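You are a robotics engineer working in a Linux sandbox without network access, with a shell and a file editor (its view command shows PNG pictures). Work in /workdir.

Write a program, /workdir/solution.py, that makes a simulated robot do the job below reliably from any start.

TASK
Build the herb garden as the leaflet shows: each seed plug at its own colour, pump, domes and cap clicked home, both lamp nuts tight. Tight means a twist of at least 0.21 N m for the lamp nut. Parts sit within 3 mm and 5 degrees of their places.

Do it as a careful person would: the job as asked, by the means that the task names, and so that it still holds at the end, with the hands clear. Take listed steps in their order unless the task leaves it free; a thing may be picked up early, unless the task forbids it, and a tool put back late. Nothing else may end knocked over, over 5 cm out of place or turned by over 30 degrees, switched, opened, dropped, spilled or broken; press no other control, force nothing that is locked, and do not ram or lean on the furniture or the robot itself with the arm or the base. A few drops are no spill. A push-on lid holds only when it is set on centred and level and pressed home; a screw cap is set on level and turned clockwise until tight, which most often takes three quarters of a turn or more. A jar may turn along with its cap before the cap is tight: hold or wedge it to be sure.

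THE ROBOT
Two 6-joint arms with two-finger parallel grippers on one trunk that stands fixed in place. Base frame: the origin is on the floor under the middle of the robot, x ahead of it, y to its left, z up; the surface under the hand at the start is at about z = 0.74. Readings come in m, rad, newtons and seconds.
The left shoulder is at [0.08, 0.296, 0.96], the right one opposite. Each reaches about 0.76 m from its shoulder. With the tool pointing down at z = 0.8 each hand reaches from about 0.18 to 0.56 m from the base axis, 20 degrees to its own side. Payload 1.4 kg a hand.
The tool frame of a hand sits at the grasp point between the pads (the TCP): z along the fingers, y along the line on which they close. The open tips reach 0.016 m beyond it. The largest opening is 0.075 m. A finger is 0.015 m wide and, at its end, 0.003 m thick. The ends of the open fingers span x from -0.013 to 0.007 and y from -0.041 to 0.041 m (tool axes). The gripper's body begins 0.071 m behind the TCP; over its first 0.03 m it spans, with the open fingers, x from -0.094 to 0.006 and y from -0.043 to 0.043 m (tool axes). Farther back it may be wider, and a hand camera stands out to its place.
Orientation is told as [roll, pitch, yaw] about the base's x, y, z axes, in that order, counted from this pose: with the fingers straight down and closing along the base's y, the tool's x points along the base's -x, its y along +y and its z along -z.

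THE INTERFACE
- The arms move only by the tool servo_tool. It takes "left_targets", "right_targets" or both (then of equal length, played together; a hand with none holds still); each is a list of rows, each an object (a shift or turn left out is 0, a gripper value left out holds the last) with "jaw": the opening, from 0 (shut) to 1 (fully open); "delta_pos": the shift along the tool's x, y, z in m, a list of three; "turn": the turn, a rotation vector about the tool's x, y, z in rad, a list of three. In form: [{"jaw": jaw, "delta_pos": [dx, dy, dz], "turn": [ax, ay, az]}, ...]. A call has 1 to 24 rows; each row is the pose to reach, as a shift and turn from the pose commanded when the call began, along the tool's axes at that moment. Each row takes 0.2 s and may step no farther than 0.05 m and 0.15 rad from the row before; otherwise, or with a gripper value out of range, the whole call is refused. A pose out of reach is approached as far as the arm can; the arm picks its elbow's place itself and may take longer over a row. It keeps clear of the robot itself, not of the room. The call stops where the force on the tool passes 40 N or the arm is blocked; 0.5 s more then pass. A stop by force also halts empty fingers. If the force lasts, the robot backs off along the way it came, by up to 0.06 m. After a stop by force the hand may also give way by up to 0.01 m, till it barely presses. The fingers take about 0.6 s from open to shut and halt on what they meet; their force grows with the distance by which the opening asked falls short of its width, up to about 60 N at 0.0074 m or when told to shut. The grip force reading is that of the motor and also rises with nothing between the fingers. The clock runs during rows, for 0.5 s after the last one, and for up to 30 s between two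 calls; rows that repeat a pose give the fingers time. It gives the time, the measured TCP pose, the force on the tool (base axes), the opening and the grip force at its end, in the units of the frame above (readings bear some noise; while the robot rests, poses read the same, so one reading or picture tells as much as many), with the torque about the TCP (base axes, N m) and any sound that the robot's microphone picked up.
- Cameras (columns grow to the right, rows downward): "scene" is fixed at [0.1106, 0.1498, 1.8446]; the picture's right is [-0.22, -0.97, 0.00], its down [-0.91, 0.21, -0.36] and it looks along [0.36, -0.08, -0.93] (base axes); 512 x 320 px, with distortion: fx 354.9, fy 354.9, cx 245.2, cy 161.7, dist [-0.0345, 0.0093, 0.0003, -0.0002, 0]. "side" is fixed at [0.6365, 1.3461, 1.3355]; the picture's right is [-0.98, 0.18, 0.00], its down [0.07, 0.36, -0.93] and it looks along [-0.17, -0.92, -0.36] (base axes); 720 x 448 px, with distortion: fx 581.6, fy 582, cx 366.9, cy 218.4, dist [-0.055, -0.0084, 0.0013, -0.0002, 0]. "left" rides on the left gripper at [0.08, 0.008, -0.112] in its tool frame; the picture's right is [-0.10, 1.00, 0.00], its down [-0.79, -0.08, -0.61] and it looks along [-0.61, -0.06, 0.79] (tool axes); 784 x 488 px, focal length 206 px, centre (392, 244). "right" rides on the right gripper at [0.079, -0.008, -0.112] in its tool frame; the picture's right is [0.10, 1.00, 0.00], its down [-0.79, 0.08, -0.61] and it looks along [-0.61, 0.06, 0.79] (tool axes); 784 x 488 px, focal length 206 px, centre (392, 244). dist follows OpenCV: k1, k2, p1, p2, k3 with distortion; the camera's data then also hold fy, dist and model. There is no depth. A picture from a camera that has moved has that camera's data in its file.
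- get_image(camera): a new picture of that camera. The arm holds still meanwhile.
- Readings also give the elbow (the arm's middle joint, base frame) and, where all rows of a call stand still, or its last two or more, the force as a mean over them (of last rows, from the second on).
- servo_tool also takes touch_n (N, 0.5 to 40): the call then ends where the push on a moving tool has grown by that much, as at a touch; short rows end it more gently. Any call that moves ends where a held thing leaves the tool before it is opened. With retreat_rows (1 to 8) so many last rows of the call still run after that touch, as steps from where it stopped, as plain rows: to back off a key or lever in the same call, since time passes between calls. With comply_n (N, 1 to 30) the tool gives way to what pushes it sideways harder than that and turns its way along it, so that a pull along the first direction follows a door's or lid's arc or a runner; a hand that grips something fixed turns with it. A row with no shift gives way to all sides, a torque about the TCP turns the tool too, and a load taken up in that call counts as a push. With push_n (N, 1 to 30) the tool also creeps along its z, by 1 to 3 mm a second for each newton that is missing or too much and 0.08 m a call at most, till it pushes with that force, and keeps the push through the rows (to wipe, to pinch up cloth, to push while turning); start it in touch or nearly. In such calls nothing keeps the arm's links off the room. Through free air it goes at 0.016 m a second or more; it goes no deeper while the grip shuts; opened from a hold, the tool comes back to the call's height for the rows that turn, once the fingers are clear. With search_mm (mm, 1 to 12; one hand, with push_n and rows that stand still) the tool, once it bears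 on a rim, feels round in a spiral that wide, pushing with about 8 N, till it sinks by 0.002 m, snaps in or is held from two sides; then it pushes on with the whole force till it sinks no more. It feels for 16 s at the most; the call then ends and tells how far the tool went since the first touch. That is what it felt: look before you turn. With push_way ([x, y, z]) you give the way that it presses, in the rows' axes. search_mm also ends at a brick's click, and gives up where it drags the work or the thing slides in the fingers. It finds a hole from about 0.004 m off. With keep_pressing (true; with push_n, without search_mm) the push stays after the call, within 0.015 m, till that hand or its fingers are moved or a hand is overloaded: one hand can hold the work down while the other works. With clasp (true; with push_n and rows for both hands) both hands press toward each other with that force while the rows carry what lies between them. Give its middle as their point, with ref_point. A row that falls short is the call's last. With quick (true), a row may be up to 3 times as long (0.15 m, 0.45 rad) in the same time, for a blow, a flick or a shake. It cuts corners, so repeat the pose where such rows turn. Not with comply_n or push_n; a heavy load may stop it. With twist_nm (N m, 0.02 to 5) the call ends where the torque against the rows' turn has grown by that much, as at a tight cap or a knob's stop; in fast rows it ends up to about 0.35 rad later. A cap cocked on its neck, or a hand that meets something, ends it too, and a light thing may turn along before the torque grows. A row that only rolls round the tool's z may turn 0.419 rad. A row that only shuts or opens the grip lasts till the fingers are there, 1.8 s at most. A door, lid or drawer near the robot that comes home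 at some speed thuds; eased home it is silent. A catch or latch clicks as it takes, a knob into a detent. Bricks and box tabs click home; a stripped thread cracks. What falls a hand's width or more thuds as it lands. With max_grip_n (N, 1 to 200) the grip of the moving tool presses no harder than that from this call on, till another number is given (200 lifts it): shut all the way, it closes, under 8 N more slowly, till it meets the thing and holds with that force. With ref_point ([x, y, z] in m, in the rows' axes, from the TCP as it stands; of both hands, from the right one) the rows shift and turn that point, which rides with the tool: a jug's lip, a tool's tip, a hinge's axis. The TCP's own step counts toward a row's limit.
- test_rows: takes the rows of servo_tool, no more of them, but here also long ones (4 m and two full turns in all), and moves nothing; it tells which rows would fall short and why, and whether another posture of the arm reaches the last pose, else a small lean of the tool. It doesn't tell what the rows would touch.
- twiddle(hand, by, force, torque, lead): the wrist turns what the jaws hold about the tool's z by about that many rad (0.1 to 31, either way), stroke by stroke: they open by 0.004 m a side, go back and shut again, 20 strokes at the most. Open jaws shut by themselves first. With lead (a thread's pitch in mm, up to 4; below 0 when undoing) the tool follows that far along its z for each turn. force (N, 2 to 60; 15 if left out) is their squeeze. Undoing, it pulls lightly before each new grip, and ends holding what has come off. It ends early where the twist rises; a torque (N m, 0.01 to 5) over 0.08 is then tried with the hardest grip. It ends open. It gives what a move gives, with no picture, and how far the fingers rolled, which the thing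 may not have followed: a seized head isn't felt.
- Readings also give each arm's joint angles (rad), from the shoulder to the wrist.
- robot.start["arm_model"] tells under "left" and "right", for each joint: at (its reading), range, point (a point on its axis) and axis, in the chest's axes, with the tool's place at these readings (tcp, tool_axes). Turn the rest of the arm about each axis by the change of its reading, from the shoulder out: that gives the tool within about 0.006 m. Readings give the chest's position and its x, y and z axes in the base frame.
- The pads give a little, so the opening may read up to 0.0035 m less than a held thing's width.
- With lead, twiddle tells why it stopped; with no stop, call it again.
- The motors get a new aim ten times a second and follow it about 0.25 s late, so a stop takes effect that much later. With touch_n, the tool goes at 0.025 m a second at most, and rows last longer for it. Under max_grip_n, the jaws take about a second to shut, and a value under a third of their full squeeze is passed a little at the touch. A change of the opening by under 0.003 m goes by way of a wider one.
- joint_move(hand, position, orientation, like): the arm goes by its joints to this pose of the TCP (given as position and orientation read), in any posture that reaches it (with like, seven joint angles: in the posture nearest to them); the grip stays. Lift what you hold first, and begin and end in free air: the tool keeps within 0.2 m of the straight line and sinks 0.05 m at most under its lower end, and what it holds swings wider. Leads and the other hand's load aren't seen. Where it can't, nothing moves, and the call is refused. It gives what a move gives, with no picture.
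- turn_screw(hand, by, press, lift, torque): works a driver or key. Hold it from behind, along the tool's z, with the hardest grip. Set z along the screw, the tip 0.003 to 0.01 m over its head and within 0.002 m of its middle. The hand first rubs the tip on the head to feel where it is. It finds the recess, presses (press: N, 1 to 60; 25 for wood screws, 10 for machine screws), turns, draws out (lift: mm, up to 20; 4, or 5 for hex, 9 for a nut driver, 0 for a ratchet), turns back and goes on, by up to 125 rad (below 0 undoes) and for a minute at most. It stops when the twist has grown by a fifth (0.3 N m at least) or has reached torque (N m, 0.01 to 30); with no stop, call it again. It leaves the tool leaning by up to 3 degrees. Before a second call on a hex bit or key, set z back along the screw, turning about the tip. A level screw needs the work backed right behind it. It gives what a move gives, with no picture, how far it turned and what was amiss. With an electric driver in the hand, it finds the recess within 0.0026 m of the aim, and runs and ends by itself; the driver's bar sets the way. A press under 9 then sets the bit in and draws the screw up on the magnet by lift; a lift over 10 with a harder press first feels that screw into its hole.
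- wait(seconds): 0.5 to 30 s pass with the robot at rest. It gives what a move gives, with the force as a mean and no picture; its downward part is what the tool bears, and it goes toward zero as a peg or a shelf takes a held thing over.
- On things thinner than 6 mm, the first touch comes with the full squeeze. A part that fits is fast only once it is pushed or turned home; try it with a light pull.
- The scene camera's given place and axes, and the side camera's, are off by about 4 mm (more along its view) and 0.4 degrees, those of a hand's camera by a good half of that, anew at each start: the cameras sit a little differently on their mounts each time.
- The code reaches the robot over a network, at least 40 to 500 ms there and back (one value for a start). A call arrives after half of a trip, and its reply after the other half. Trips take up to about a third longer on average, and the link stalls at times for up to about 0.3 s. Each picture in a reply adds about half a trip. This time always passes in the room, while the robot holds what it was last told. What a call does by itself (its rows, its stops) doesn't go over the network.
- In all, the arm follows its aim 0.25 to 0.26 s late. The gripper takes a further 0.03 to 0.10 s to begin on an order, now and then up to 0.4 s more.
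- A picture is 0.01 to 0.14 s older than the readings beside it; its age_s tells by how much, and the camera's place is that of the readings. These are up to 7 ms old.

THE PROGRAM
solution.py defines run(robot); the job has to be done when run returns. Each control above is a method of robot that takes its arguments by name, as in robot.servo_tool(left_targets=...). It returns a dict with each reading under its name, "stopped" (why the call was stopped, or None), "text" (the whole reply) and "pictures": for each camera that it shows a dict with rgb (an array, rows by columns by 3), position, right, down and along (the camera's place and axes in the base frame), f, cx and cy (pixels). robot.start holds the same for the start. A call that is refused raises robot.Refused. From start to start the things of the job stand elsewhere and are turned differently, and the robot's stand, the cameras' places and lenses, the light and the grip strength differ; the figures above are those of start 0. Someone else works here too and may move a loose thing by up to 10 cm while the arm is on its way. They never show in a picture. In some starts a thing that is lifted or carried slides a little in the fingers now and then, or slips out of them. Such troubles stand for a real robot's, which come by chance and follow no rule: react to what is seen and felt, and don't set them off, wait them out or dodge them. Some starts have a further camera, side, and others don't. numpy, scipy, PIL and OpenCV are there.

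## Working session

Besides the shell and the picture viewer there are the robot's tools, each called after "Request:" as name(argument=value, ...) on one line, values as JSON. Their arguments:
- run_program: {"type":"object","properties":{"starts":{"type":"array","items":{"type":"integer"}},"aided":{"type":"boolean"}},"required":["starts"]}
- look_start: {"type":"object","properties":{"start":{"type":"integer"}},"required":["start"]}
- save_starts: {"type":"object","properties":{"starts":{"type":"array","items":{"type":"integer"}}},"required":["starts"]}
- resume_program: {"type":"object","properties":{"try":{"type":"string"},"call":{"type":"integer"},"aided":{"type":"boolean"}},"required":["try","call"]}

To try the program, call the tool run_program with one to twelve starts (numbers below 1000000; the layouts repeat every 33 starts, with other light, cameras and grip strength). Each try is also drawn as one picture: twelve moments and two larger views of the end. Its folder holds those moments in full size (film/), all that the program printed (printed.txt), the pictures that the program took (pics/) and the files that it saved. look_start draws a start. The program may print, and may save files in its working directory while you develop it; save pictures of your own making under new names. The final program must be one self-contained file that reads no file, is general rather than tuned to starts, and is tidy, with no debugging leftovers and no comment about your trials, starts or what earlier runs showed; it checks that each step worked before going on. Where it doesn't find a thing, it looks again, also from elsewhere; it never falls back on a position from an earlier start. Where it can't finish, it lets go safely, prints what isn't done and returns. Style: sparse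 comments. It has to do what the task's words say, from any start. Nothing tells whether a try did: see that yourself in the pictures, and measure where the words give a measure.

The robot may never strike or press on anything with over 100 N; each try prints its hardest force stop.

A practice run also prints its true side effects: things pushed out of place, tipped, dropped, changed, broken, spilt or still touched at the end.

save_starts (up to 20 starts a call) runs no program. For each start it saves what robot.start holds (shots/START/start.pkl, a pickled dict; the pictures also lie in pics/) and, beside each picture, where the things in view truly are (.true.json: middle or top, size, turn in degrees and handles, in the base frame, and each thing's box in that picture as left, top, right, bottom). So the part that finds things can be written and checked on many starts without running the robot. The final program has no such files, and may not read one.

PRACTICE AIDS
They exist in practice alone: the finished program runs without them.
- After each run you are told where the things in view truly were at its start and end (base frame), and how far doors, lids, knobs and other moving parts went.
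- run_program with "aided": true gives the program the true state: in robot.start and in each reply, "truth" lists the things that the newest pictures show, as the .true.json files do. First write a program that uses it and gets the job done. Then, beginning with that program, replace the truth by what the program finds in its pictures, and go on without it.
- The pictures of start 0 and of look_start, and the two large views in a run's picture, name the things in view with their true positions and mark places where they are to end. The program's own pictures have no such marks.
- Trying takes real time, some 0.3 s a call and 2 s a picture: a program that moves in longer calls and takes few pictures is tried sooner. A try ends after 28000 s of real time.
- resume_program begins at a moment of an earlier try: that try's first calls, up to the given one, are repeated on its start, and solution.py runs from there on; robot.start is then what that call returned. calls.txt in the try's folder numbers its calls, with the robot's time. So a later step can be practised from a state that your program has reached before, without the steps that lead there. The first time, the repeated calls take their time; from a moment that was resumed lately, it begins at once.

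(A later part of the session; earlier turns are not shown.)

```bash
cd /workdir && wc -l src/*.py && ls exp
```

```text
   174 src/01_base.py
   176 src/02_belief.py
   124 src/03_solids.py
   104 src/04_parts.py
   200 src/05_view.py
    89 src/06_calib.py
   371 src/07_world.py
   206 src/08_arm.py
   195 src/09_motion.py
   192 src/10_grasps.py
   357 src/11_hands.py
   416 src/12_job.py
  2604 total
a3.py
a5.py
ab.py
ab2.py
base0.py
base1.py
bench.py
cache.py
cols.py
common.py
det.py
dims0.py
dims1.py
dims2.py
dims3.py
e1.py
e2.py
e3.py
e4.py
e5.py
e6.py
fake.py
fitfinger.py
fitk.py
fitk2.py
lag.py
lag2.py
layouts.txt
manh.py
n1.py
n2.py
ortho.py
r.py
refit.py
rep.py
rv.py
scan.py
sfm.py
slips.py
smoke.py
sup.py
surveys.txt
sv.py
top.py
trims.py
w.py
```

```bash
cd /workdir && cat src/10_grasps.py src/11_hands.py
```

```text
# ---------------------------------------------------------------- choosing grasps

Grip = namedtuple('Grip', 'widths tips force')
Hold = namedtuple('Hold', 'cost arm lean azimuth width G')


def all_round(width):
    return dict.fromkeys(range(0, 360, 15), width)


# A part's width (mm) at each turn of the hand about it, the height of the fingertips on it, and the squeeze.
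GRIPS = {'basket': Grip(all_round(33), 41.5, 20), 'dome': Grip(all_round(39.8), 12, 45),
         'cap': Grip(all_round(35.6), 4.5, 50), 'nut': Grip(all_round(31.5), 3.5, 25),
         'deck': Grip(all_round(26.6), 8, 50), 'pump': Grip({0: 31.7, 90: 39.7, 180: 31.7, 270: 39.7}, 11, 55),
         'post': Grip(dict.fromkeys((0, 90, 180, 270), 15.8), 122, 50), 'bar': Grip({0: 48, 180: 48}, 3, 30),
         'tank': Grip({90: 37, 270: 37}, 55, 35), **dict.fromkeys(HERBS, Grip(all_round(24), 48.5, 20))}
LEANS = (0, 10, 20, 30, 40, 50, 57)
STEEP_LEANS = (-45, -38, 63, 70)
SPARE = 0.014
PAD = np.array([0.5, 0, 10]) * MM


@functools.lru_cache(maxsize=None)
def grasp_pose(kind, lean, azimuth):
    """The hand's pose in a part's axes."""
    tips = max(6.1 * np.sin(lean * DEG), -4.2 * np.sin(lean * DEG)) + 6 * max(np.cos(lean * DEG), 0)
    return pose(EZ * (GRIPS[kind].tips + tips) * MM, rz(azimuth * DEG) @ ry(-lean * DEG) @ DOWN) @ pose(-PAD)


def makeshifts(thing):
    """Poorer grips, each with its flaw and width: high up with the very fingertips, or on the ends of a lying part."""
    kind, shape, T = thing.kind, thing.shape, thing.T
    widths, tips, _ = GRIPS[kind]
    if tilt_of(T) < 0.5:
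        widths = widths if kind in SYMMETRY else dict.fromkeys(range(0, 360, 5), widths[0])
        higher = np.clip(shape.high[2] - (tips + 10.5) * MM, 0, 0.011)
        for (azimuth, width), short in itertools.product(widths.items(), range(0, int(widths[0] / 2) + 3, 3)):
            shift = pose(EZ * higher - rz(azimuth * DEG)[:, 0] * short * MM)
            grips = [shift @ grasp_pose(kind, lean, azimuth) for lean in (10, 25, 44, 50, 55, 58, 60, 62, 70)]
            chord = width if kind in SYMMETRY else np.sqrt(width ** 2 - 4 * max(0, short - 6) ** 2)
            yield 0.015 * short ** 2, (width + chord) / 2 * MM, grips
        return
    yaw = np.arctan2(T[1, 2], T[0, 2]) if tilt_of(T) < 2.6 else yaw_of(T)
    for turn, rise, slide in itertools.product(range(0, 360, 90), (0, 3, 6), (0, -0.5, 0.5)):
        frame = pose(thing.middle + rise * MM * EZ + slide * shape.centre[2] * T[:3, 2], rz(yaw + turn * DEG))
        x, y, _ = carry(inv(frame) @ T, shape.points).T
        y = y[np.abs(x) < np.abs(x).min() + 8 * MM]
        if np.ptp(y) < OPEN - SPARE and abs(y.min() + y.max()) < 4 * MM:
            grips = [inv(T) @ frame @ pose(R=ry(-lean * DEG) @ DOWN) @ pose(-PAD) for lean in LEANS]
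            yield 0.5 * rise + abs(slide), np.ptp(y), grips


def hover_height(kind):
    return max(0.03, SHAPES[kind].high[2] - GRIPS[kind].tips * MM + 0.012)


def awkwardness(q, T, gap, room):
    lean = 180 - tilt_of(T) / DEG
    return (abs(lean - 10) / 15 + (q[5] / 1.2) ** 2 + 2 * abs(q[4]) + 6 * max(0, 0.9 - q[2])
            + 6 * max(0, 0.2 - joint_margin(q)) + 500 * max(0, 0.008 - gap) + 150 * max(0, 0.02 - room))


def matching(kind, picks, puts):
    """The cheapest pair of holds that are one and the same grip on a part."""
    period = SYMMETRY.get(kind, 1)
    cheapest = {(hold.arm, hold.lean, hold.azimuth % period): hold for hold in reversed(puts)}
    pairs = [(pick, cheapest.get((pick.arm, pick.lean, pick.azimuth % period))) for pick in picks]
    return min(((pick.cost + put.cost, pick, put) for pick, put in pairs if put), key=lambda p: p[0], default=None)


class Planner(Mover):
    """Decides how to hold a part, and where to set it down between two grips."""

    def rate(self, arm, poses, width, rise, things, margin=0.07):
        """The cost of each pose of the hand; infinite where it can't come down there from above."""
        costs, usable = np.full(len(poses), np.inf), []
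        for k, T in enumerate(poses):
            above = arm.reach(raised(T, rise), margin)
            q = None if above is None else arm.reach(T, margin)
            if q is not None:
                usable.append((k, above, arm_balls(arm, q, width)))
        if usable:
            balls = np.array([entry[2] for entry in usable])
            body = np.hstack([balls[:, balls[0, :, 3] > 0] + (0, 0, height, 0) for height in (0.02, 0.06)])
            for (k, above, _), gap, room in zip(usable, clearance(balls, things, TABLE - MM), clearance(body, things, 0)):
                if gap > 1.5 * MM:
                    shunned = sum(np.exp(-(norm(above - q) / 0.4) ** 2) for q in arm.troubles)
                    cramped = poses[k][0, 3] < 0.33 and max(0, 0.012 - arm.trunk_gap(arm.reach(poses[k], 0)))
                    costs[k] = awkwardness(above, poses[k], gap, room) + 2 * shunned + 200 * cramped
        return costs

    def holds(self, thing, T, leans=LEANS, arms=None, at=(0, 0, 0), rise=0, without=()):
        """The ways to hold a part that lies at this pose, the best first."""
        kind, found = thing.kind, []
        widths, things = GRIPS[kind].widths, self.obstacles(thing, *without)
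        for arm, width in itertools.product(arms or self.arms, set(widths.values())):
            grips = [(lean, azimuth, pose(at) @ grasp_pose(kind, lean, azimuth))
                     for lean in leans for azimuth in widths if widths[azimuth] == width]
            grips = [grip for grip in grips if abs(T[2] @ grip[2][:, 1]) < 0.3 and T[2] @ grip[2][:, 2] < -0.3]
            costs = self.rate(arm, [T @ G for _, _, G in grips], width * MM + SPARE, max(rise, hover_height(kind)), things)
            found += [Hold(cost + 10 * abs(T[2] @ G[:, 1]), arm, lean, azimuth, width * MM, G)
                      for cost, (lean, azimuth, G) in zip(costs, grips) if cost < np.inf]
        return sorted(found, key=lambda hold: hold.cost)

    def any_holds(self, thing, T):
        return self.holds(thing, T, LEANS + STEEP_LEANS + tuple(range(80, 315, 10) if tilt_of(T) > 0.5 else ()))

    def inspect(self, thing):
        """Finds out how a small part lies, from close by and from several sides."""
        poses = [pose(thing.middle + 0.05 * EZ) @ grasp_pose('nut', lean, azimuth)
                 for lean in (10, 25, 40, 55) for azimuth in range(0, 360, 20)]
        arm, costs = min(((arm, self.rate(arm, poses, OPEN, 0, self.obstacles())) for arm in self.arms),
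                         key=lambda entry: np.sort(entry[1])[:8].clip(max=20).sum())
        views = []
        while len(views) < 3 and costs.min() < np.inf:
            T = poses[costs.argmin()]
            costs[[other[:3, 1] @ T[:3, 1] > 0.6 for other in poses]] = np.inf
            self.go({arm: arm.solve(T)}, OPEN)
            views.append(self.glance(arm, thing))
        if views:
            self.world.reconsider(thing, views)

    def spots(self, thing, arms, reserved, handy=0.37):
        """Free places for a part, the handiest first."""
        world = self.world
        if thing.kind == 'deck':
            yield carry(world.the('tank').T, EZ * SHAPES['tank'].high[2])
            return
        low, high = world.bounds
        places = np.array(list(itertools.product(*map(np.arange, low + 0.04, high - 0.04, (0.01, 0.01)), [TABLE])))
        for bar in world.all('bar'):
            if thing.kind not in ('nut', 'post') and not bar.parent:
                places = np.vstack([places, carry(bar.T, np.linspace((-0.12, 0, 0.0158), (0.12, 0, 0.0158), 25))])
        room = np.full(len(places), 1.0)
        for other in self.obstacles(thing) + reserved:
            outside = np.abs(carry(inv(other.T), places) - other.shape.centre) - (other.shape.high - other.shape.centre)
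            level = np.maximum(outside, 0) * norm(other.T[:2, :3], axis=0)
            room = np.minimum(room, norm(level, axis=1) + (other.shape is SHAPES['bar']) * (places[:, 2] > TABLE + 0.01))
        cost = 2 * norm(places - thing.middle, axis=1) + 50 * np.maximum(0, 0.065 - room)
        for arm in arms:
            cost += 10 * np.maximum(0, np.abs(norm(places[:, :2] - shoulder(arm.side)[:2, 3], axis=1) - handy) - 0.07)
        cost[room < 0.032] = np.inf
        while cost.min() < np.inf:
            place = places[cost.argmin()]
            cost[norm(places - place, axis=1) < 0.04] = np.inf
            yield place

    def stretch(self, thing, reserved):
        """A makeshift hold on a part that is all but out of reach or hemmed in, and a handier pose for it."""
        kind, things, holds = thing.kind, self.obstacles(thing), []
        for arm, (flaw, width, grips) in itertools.product(self.arms, makeshifts(thing)):
            costs = self.rate(arm, [thing.T @ G for G in grips], width + SPARE, hover_height(kind), things, 0.002)
            holds += [Hold(cost + flaw, arm, None, None, width, G) for cost, G in zip(costs, grips) if cost < np.inf]
        R = levelled(kind, thing.T)[:3, :3]
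        for hold in sorted(holds, key=lambda hold: hold.cost)[:1]:
            for place in itertools.islice(self.spots(thing, [hold.arm], reserved, 0.5), 25):
                poses = [pose(place) @ resting(kind, rz(yaw * DEG) @ R) for yaw in range(-60, 61, 10)]
                costs = self.rate(hold.arm, [T @ hold.G for T in poses], hold.width + SPARE, 0.03, things)
                if costs.min() < np.inf and self.any_holds(thing, poses[costs.argmin()]):
                    dbg('stretch', hold.G[:3, 3], hold.arm.solve(thing.T @ hold.G))
                    return hold, poses[costs.argmin()]
        self.world.distrust(thing, 0.9)
        raise Mishap(f'the {kind} cannot be gripped where it is')

    def plan(self, thing, puts, reserved=None):
        """The hold with which to pick a part up, and where to set it down unless it can go straight to a put."""
        kind, picks = thing.kind, self.any_holds(thing, thing.T)
        if not picks:
            return self.stretch(thing, reserved or [])
        direct = matching(kind, picks, puts)
        if direct and not reserved:
            return direct[1], None
        arms, options = {hold.arm for hold in picks[:1] + puts[:1]}, []
        halfway = TIPPED.get(kind, []) if tilt_of(thing.T) > 2.4 else [thing.T[:3, :3]] * int(tilt_of(thing.T) > 1)
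        for place in itertools.islice(self.spots(thing, arms, reserved or []), 25):
            onward = puts
            for R in [np.eye(3)] + halfway:
                period = SYMMETRY.get(kind, 1) if R[2, 2] > 0.9 else 360
                for yaw in range(0, period, 30):
                    T = pose(place) @ resting(kind, rz(yaw * DEG) @ R)
                    there = self.any_holds(thing, T)
                    first, second = matching(kind, picks, there), matching(kind, there, onward or there)
                    if first and second:
                        options.append((first[0] + second[0] + 0.3 * len(options), first[1], T))
                if options:
                    break
                onward = there
            if len(options) >= 3:
                break
        if not options:
            raise Mishap(f'there is no place to set the {kind} down')
        return min(options, key=lambda option: option[0])[1:]
# ---------------------------------------------------------------- picking and placing

Aim = namedtuple('Aim', 'point mark turn')
# A rim on which a part can catch: its height over the seat, the play there, how far is past it and how far to push (mm).
Gate = namedtuple('Gate', 'height play bite depth', defaults=[2.5, 7.5])
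HOPS = np.array([(0, 0), (0, 0), (1, 0), (-1, 0), (0, 1), (0, -1), (2, 0), (-2, 0), (0, 0), (1, 1), (-1, -1),
                 (1, -1), (-1, 1), (3, 0), (-3, 0)])
CLEAR = 7 * MM
CLICK = 16
NEARLY = (9 * MM, 14 * DEG)
# The deck's way in: row, the low corner's offsets (mm), tilt along and across (degrees), push along, across and down (N).
NESTING = np.array([(0, 7, 3, 3, 2.5, 5, 0, 0, 0), (3, 0, 3, 3, 2.5, 5, 2, 0, 0), (5, 0, 3, 3, 2.5, 5, 2, 0, 0),
                    (9, 0, 3, 2.5, 0, 5, 2, 0, 0), (10, 0, 3, 2.5, 0, 5, 2, 0, 0), (12, 0, 0, 2.5, 0, 5, 0, 2, 0),
                    (14, 0, 0, 2, 0, 5, 0, 2, 0), (19, 0, 0, 0, 0, 0, 0, 2, 0), (20, 0, 0, 0, 0, 0, 0, 1.5, 4),
                    (22, 0, 0, 0, 0, 0, 0, 0, 4), (23, 0, 0, 0, 0, 0, 0, 0, 0)])


class Seat(Frame):
    """Where a part ends, what it passes on its way in, how far the hand may lean and how hard it pushes."""

    def __init__(self, anchor, kind, place, gates, lean, force=0):
        self.parent, self.local = anchor, pose(np.array(place) * MM)
        self.kind, self.gates, self.force = kind, gates, force
        self.overhead = gates[0].height * MM + 0.02
        self.leans = [angle for angle in LEANS + STEEP_LEANS if abs(angle) <= lean]

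    def bears(self, thing, above=3.2 * MM, tilt=7 * DEG):
        off = inv(self.T) @ thing.T
        x, y, z = carry(off, thing.shape.centre) - thing.shape.centre
        turned = thing.kind in SYMMETRY and abs(wrap(yaw_of(off), SYMMETRY[thing.kind] * DEG)) > tilt
        dbg('  in seat', np.array([x, y, z]) / MM, off[:2, 2] / DEG)
        return np.hypot(x, y) < 3.2 * MM and z < above and tilt_of(off) < tilt * min(1, 0.05 / thing.shape.radius) and not turned

    def take(self, thing):
        """Ties a part to the seat, with the little play that it has there."""
        off = inv(self.T) @ thing.T
        shift = np.clip(off[:3, 3], -0.6 * MM, 0.6 * MM) * (1, 1, 0)
        thing.parent, thing.local = self.parent, self.local @ pose(shift, rz(yaw_of(off)))
        sway = 1 if thing.kind == 'post' else 0.2
        thing.forget(thing.shape.millimetre * (0.4, 0.4, 0.15, sway, sway, 0.4))


class Handler(Planner):
    """Picks parts up, sets them down and fits them."""

    def confirm(self, arm, *things):
        for thing, match in zip(things, self.look(arm, *things)):
            if thing.denied(match):
                raise Mishap(f'the {thing.kind} is not where it should be')

    def approach(self, goals, level=1.5 * MM, upright=1.8 * MM, step=0.012):
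        """Brings hands straight to poses, and tries again till they are near enough."""
        self.glide(goals, step)
        bias = dict.fromkeys(goals, 0)
        for attempt in range(5):
            misses = {arm: T[:3, 3] - arm.T[:3, 3] for arm, T in goals.items()}
            dbg('  approach', *[m / MM for m in misses.values()])
            far = [arm for arm, miss in misses.items() if abs(miss[2]) > upright or norm(miss) > 0.009]
            near = [arm for arm, miss in misses.items() if norm(miss[:2]) > level]
            if attempt and min(miss[2] for miss in misses.values()) < -6 * MM:
                return
            if far:
                bias.update({arm: np.clip(bias[arm] + 0.5 * misses[arm][2], -0.005, 0.005) for arm in far})
                self.follow({arm: [arm.solve(raised(goals[arm], bias[arm] + rise)) for rise in (0.009, 0.01, 0.004, 0)]
                             for arm in far})
< truncated lines 258-276 >
...       arms, opening = list(goals(0)), min(self.opening(thing, hold) for hold in holds)
        self.go({arm: arm.solve(T) for arm, T in goals(rise).items()}, opening)
        thing.loosen(doubt((0.5, 0.5, 0), 0), np.eye(4))
        for arm in arms:
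            match, = self.look(arm, thing)
            if thing.denied(match, 0.66 if thing.kind in SMALL and world.trust(thing.kind, thing.T) == 1 else SEEN):
                world.distrust(thing, max(0.5, match.support / 0.7))
                raise Mishap(f'the {thing.kind} is not where it was seen')
        things = self.obstacles(thing) if len(holds) == 1 else []
        if any(self.rate(arm, [T], width + SPARE - MM, 0, things, 0.002)[0] == np.inf for arm, T in goals(0.5 * MM).items()):
            raise Surprise(f'the {thing.kind} cannot be gripped as planned')
        if max(norm((T - arm.T)[:2, 3]) for arm, T in goals(rise).items()) > 4.5 * MM:
            self.approach(goals(rise), 4.5 * MM, 6 * MM)
        self.approach(goals(0), *(3 * MM, 3 * MM) * (len(holds) > 1))
        self.shut(arms, GRIPS[thing.kind].force)
        dbg('gripped', thing.kind, [(arm.width - width) / MM for arm in arms], 'spare %.0f' % ((opening - width) / MM))
        if any(abs(arm.width - width + MM) > 4 * MM for arm in arms):
            self.jaws(arms, opening)
            world.distrust(thing, 0.9)
            raise Mishap(f'the fingers did not close on the {thing.kind}')

    def sunken(self, thing):
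        """How far a part stands below the top of what is close around it."""
        balls = shape_balls(thing.T, thing.shape)
        tops = [carry(other.T, other.shape.corners)[:, 2].max() for other in self.obstacles(thing)
                if other.kind != 'leaflet' and clearance(balls, [other], 0) < 2 * MM]
        return max(tops + [TABLE]) - balls[:, 2].min()

    def pick(self, thing, hold):
        arm = hold.arm
        dbg('pick', thing.kind, arm.side, 'lean', hold.lean, 'cost %.1f' % hold.cost, thing.T[:3, 3])
        self.grasp(thing, hold)
        slid = difference(inv(thing.T) @ arm.T, hold.G) * (1, 0, 1, 0, 1, 0)
        thing.parent, thing.local, arm.held = arm, small(slid) @ inv(hold.G), thing
        thing.forget(0)
        thing.loosen(doubt((0.9, 0.4, 0.9), (0.7, 0.9, 1)), arm.T)
        self.rise([arm], max(0.03, self.sunken(thing) + 0.012))
        self.unsettle(arm)
        self.confirm(arm, thing)
        dbg('  in hand', difference(hold.G, inv(thing.local)) / doubt(1, 1))

    def unsettle(self, arm):
        """Allows for a held part having shifted between the pads; a post can slide till they close on its stud."""
        thing = arm.held
        if not arm.laden:
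            raise Mishap(f'the {thing.kind} has slipped out of the fingers')
        slid = SHOULDER + 7 * MM - carry(inv(thing.local), PAD)[2]
        if thing.kind == 'post' and arm.width < 0.01 and slid > 5 * MM:
            thing.local = thing.local @ pose(-slid * EZ)
            thing.loosen(doubt((2, 2, 4), 2))
        thing.loosen(doubt((0.8, 0.1, 0.8), (0.2, 0.8, 0.2)), arm.T)

    def release(self, arm):
        thing, arm.held = arm.held, None
        thing.attach(None)
        thing.loosen(doubt(1.5, 1.5 * min(1, 0.04 / thing.shape.radius)))
        self.jaws([arm], arm.width + SPARE)
        self.rise([arm], hover_height(thing.kind))

    def landed_early(self, arm, height):
        """Pictures hardly show that a post has slid lengthwise in the grip; where it lands does."""
        if arm.held.kind == 'post':
            arm.held.local = inv(arm.T) @ raised(arm.held.T, -height)
            arm.held.loosen(doubt((1, 1, 1.5), 0))
        raise Mishap(f'the {arm.held.kind} met something on its way down')

    def lower(self, arm, T, gap, *tolerances):
        """Brings a held part down to a gap over the pose in which it touches."""
        self.approach({arm: raised(T, gap) @ inv(arm.held.local)}, *tolerances)
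        height = (arm.held.T - T)[2, 3]
        if height > gap + 5.5 * MM:
            self.landed_early(arm, height)

    def best_spin(self, arm, T, rise):
        """Of the turns that leave a held part alike, the one that suits the arm best at this pose."""
        thing = arm.held
        spins = [pose(R=rz(angle * DEG)) for angle in range(0, 360, SYMMETRY.get(thing.kind, 10))]
        poses = [T @ spin @ inv(thing.local) for spin in spins]
        costs = self.rate(arm, poses, arm.width + SPARE - 3 * MM, rise - 5 * MM, self.obstacles(thing), 0.004)
        costs += [20 * abs(hand_pose[2, 1]) for hand_pose in poses]
        if costs.min() == np.inf:
            raise Mishap(f'the {thing.kind} cannot be brought there in this grip')
        return spins[costs.argmin()]

    def watch(self, arm, post):
        """Brings a hand's camera to see from the side how the post hangs in the other hand."""
        x, y, _ = post.parent.T[:3, 1] * -np.sign(post.parent.T[1, 1] * arm.sign)
        camera = pose(-0.3 * EX, rz(23 * DEG * arm.sign) @ ry(-45 * DEG) @ DOWN) @ pose(-arm.camera.local[:3, 3])
        for turn in (34, 27, 40, 15, 0, -15, -30, -45):
            T = pose((*post.T[:2, 3], TABLE + 0.23), rz(np.arctan2(y, x) + turn * DEG * arm.sign)) @ camera
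            if self.rate(arm, [T], 0.01, 0, self.obstacles(), 0.04)[0] < np.inf:
                dbg('  watch', turn)
                return self.follow({arm: self.route(arm, arm.solve(T), 0)}, 0.01)

    def regard(self, arm, *things):
        """Looks at things and at a held part; at a post also with the other hand."""
        self.confirm(arm, *things, arm.held)
        if arm.held.kind == 'post':
            self.unsettle(arm)
            self.look(self.other(arm), *things, arm.held)

    def convey(self, arm, T, *things):
        """Carries a held part to a pose and looks how it has borne the way."""
        self.go({arm: arm.solve(T @ inv(arm.held.local))})
        if arm.held.kind == 'post':
            self.watch(self.other(arm), arm.held)
        self.unsettle(arm)
        self.regard(arm, *things)

    def set_down(self, arm, T):
        thing = arm.held
        T = T @ self.best_spin(arm, raised(T, 3 * MM), 0.03)
        dbg('set down', thing.kind, T[:3, 3])
        self.convey(arm, raised(T, 0.025))
        self.lower(arm, T, 0, 6 * MM, 1.8 * MM)
        if thing.kind == 'post':
            self.regard(arm)
            dbg('  standing', difference(T, thing.T) / doubt(1, 1))
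            if tilt_of(inv(T) @ thing.T) > 3 * DEG > tilt_of(T):
                raise Mishap('the post would not stand')
        self.release(arm)
        self.confirm(arm, thing)
        self.world.ground(thing, carry(T, thing.shape.corners)[:, 2].min())

    def line_up(self, sight, play, hop=(0, 0)):
        """Puts held points where lowering the shoulders alone will bring them to their marks."""
        seen = tight = play < 1.2 * MM
        for attempt in range(30):
            aims, goals, worst = sight(seen), {}, 0
            away = next(unit((aim.mark - arm.camera.T[:3, 3]) * (1, 1, 0)) for arm, aim in aims.items())
            for arm, (point, mark, turn) in aims.items():
                sinking = arm.levers(point)[:3, 1]
                miss = mark - point - sinking * (mark - point)[2] / sinking[2]
                miss += 1.3 * play * (hop[0] * away + hop[1] * cross(EZ, away))
                goals[arm] = pose(point + miss, rz(turn)) @ pose(-point) @ arm.T
                worst = max(worst, norm(miss) + abs(turn) * arm.held.shape.high[0])
                dbg('  line up', 'seen' * seen, miss[:2] / MM, 'turn %.2f tilt' % (turn / DEG), arm.held.T[2, :2] / DEG, 'height %.1f' % ((point - mark)[2] / MM))
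            near = bool(worst < play * (1 + 0.05 * attempt))
            if self.clicked or near and (seen or not tight):
                return aims
            seen = near
            if not near and min((point - mark)[2] for point, mark, _ in aims.values()) < 2 * MM:
                self.dip(aims, -CLEAR)
            elif not near and len(goals) > 1:
                self.glide(goals)
            elif not near:
                turning = any(abs(aim.turn) * arm.held.shape.high[0] > play / 4 for arm, aim in aims.items())
                self.trim(goals, {arm: aim.point for arm, aim in aims.items()}, turning)
        raise Mishap('a part cannot be lined up with its place')

    def dip(self, aims, depth):
        """Moves the shoulders till the held points should be this far under their marks. Tells how far they are."""
        ways, points = {}, {arm: carry(inv(arm.T), aim.point) for arm, aim in aims.items()}
        for arm, (point, mark, _) in aims.items():
            step = np.eye(6)[1] * (mark[2] - depth - point[2]) / arm.levers(point)[2, 1]
            ways[arm] = list(np.linspace(arm.q, arm.q + step, 4)[1:])
        self.follow(ways)
        return min(aim.mark[2] - carry(arm.T, points[arm])[2] for arm, aim in aims.items())

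    def enter(self, sight, gate):
        """Lowers a held part past a rim; when it lands on the rim, lifts it and tries anew close by."""
        for hop in HOPS:
            aims = self.line_up(sight, gate.play * MM, hop)
            for depth in (7.5, gate.depth):
                sunk = self.dip(sight(False), depth * MM)
                dbg('  sunk %.1f' % (sunk / MM))
                if self.clicked or sunk > gate.bite * MM:
                    return
            if sunk < -4 * MM:
                self.landed_early(next(iter(aims)), -sunk)
            self.dip(sight(False), -CLEAR)
            for arm in aims:
                self.unsettle(arm)
            sight(gate.play >= 1.2)
        raise Mishap('a part does not go into its place')

    def thread(self, arm, seat):
        """Brings a held part over its seat and down past the rims there. Returns its turn on the seat."""
        def sight(anew, height):
            if anew:
                self.regard(arm, seat.parent)
            turn = wrap(yaw_of(seat.T @ spin) - yaw_of(thing.T)) * (thing.kind in SYMMETRY)
            return {arm: Aim(thing.T[:3, 3], carry(seat.T, EZ * height), turn)}

        thing = arm.held
        spin = self.best_spin(arm, raised(seat.T, 3 * MM), seat.overhead)
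        self.convey(arm, raised(seat.T @ spin, seat.overhead), seat.parent)
        for gate in seat.gates:
            self.lower(arm, raised(seat.T @ spin, gate.height * MM), CLEAR, 9 * MM, 4 * MM, 0.006)
            self.enter(functools.partial(sight, height=gate.height * MM), gate)
        return spin

    def nest(self, arm, seat):
        """Lays the deck in with one corner first, and lets it down while it leans on the tank's end, then on its side."""
        def tilted(x, y, height, along, across):
            R = ry(toward[0] * along * DEG) @ rx(-toward[1] * across * DEG)
            return seat.T @ corner @ pose((EZ - toward) * (x, y, height) * MM, R) @ inv(deck.local @ corner)

        deck, toward = arm.held, np.array([arm.sign * np.sign(seat.T[1, 0]), -np.sign(seat.T[0, 1]), 0])
        corner = pose(toward * deck.shape.high)
        self.go({arm: arm.solve(tilted(7, 3, 30, 2.5, 5))})
        for height in (16, 3):
            self.unsettle(arm)
            self.confirm(arm, seat.parent, deck)
            self.approach({arm: tilted(7, 3, height, 2.5, 5)}, 2.5 * MM, 2 * MM, 0.005)
            dbg('  corner', (inv(seat.T @ corner) @ deck.T @ corner)[:3, 3] * (toward + EZ) / MM, deck.T[2, :2] / DEG)
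        rows = np.array([np.interp(np.arange(1, 25), NESTING[:, 0], column) for column in NESTING.T[1:]]).T
        way = [arm.solve(tilted(*row[:5])) for row in rows]
        pushes = rows[:, 5:] * (toward - EZ) @ seat.T[:3, :3].T
        self.play({arm: [aim + arm.pushing(q, push, seat.T[:3, 3]) - q for q, aim, push in zip(way, arm.lead(way), pushes)]})
        dbg('  nested', difference(seat.T, deck.T) / doubt(1, 1))
        seat.parent.loosen(doubt((2, 2, 0), (0, 0, 0.5)))
        self.unsettle(arm)
        self.confirm(arm, seat.parent, deck)
        dbg('  in seat', difference(seat.T, deck.T) / doubt(1, 1))
        if carry(inv(seat.T) @ deck.T, deck.shape.solids[0].body.corners)[:, 2].max() > 0.01:
            raise Mishap('the deck lies on the rim of the tank')

    def press(self, arm, T, point, forces):
        """Goes straight to a pose and pushes down there through a point, harder each time till it clicks."""
        for force in forces:
            way = arm.line(T, 0.004)
            pushes = [arm.pushing(way[-1], -force * share * EZ, point) for share in (0.25, 0.5, 0.75, 1, 1, 1, 1, 0.6, 0.2)]
            self.play({arm: arm.lead(way) + pushes + way[-1:]})
            dbg('  pressed', force, difference(T, arm.T) / doubt(1, 1), self.clicked)
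            if self.clicked:
                break
        self.world.the('tank').loosen(doubt((0.7, 0.7, 0), (0, 0, 0.2)))

    def tamp(self, arm, thing, seat):
        """Presses a part that has not clicked yet home with the fingertips."""
        self.confirm(arm, seat.parent, thing)
        T = pose(seat.T[:3, 3], rz(yaw_of(thing.T)))
        holds = self.holds(thing, T, (10, 20), [arm], rise=0.04)
        if holds and seat.bears(thing, *NEARLY):
            top = max(solid.body.corners[:, 2].max() for solid in thing.shape.solids if solid.body.corners[:, 0].max() > 0.01)
            T = raised(T @ holds[0].G, top - GRIPS[thing.kind].tips * MM)
            self.approach({arm: raised(T, 0.016)}, 1.5 * MM, 3 * MM)
            self.jaws([arm], 0.016)
            self.press(arm, T, seat.T[:3, 3], (CLICK, 24, 32))
            self.rise([arm], 0.02)
        if not self.clicked:
            self.world.distrust(thing, 0.9)
            raise Mishap(f'the {thing.kind} did not click home')

    def insert(self, arm, seat):
        """Brings a held part all the way into its seat and lets go of it."""
        thing, spin = arm.held, np.eye(4)
        if thing.kind == 'deck':
            self.nest(arm, seat)
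        else:
            spin = self.thread(arm, seat)
            T = seat.T @ spin @ inv(thing.local)
            if seat.force:
                self.press(arm, T, seat.T[:3, 3], [seat.force] + [24] * (seat.force == CLICK))
            else:
                self.glide({arm: raised(T, MM)}, 0.004)
        dbg('  down', (thing.T - seat.T)[:3, 3] / MM)
        if seat.force and not self.clicked and not seat.bears(thing, (1.5 if seat.force == CLICK else 3.2) * MM):
            raise Mishap(f'the {thing.kind} does not go all the way down')
        self.release(arm)
        thing.parent, thing.local = seat.parent, seat.local @ spin
        thing.forget(0.7 * thing.shape.millimetre)
        thing.attach(None)

    def secure(self, arm, thing, seat):
        """Checks a part that lies in its seat, and presses it home if it still has to click."""
        if seat.force != CLICK:
            self.confirm(arm, seat.parent, thing)
            if not seat.bears(thing):
                raise Mishap(f'the {thing.kind} does not sit in its place')
        elif not self.clicked:
            self.tamp(arm, thing, seat)
        seat.take(thing)
```

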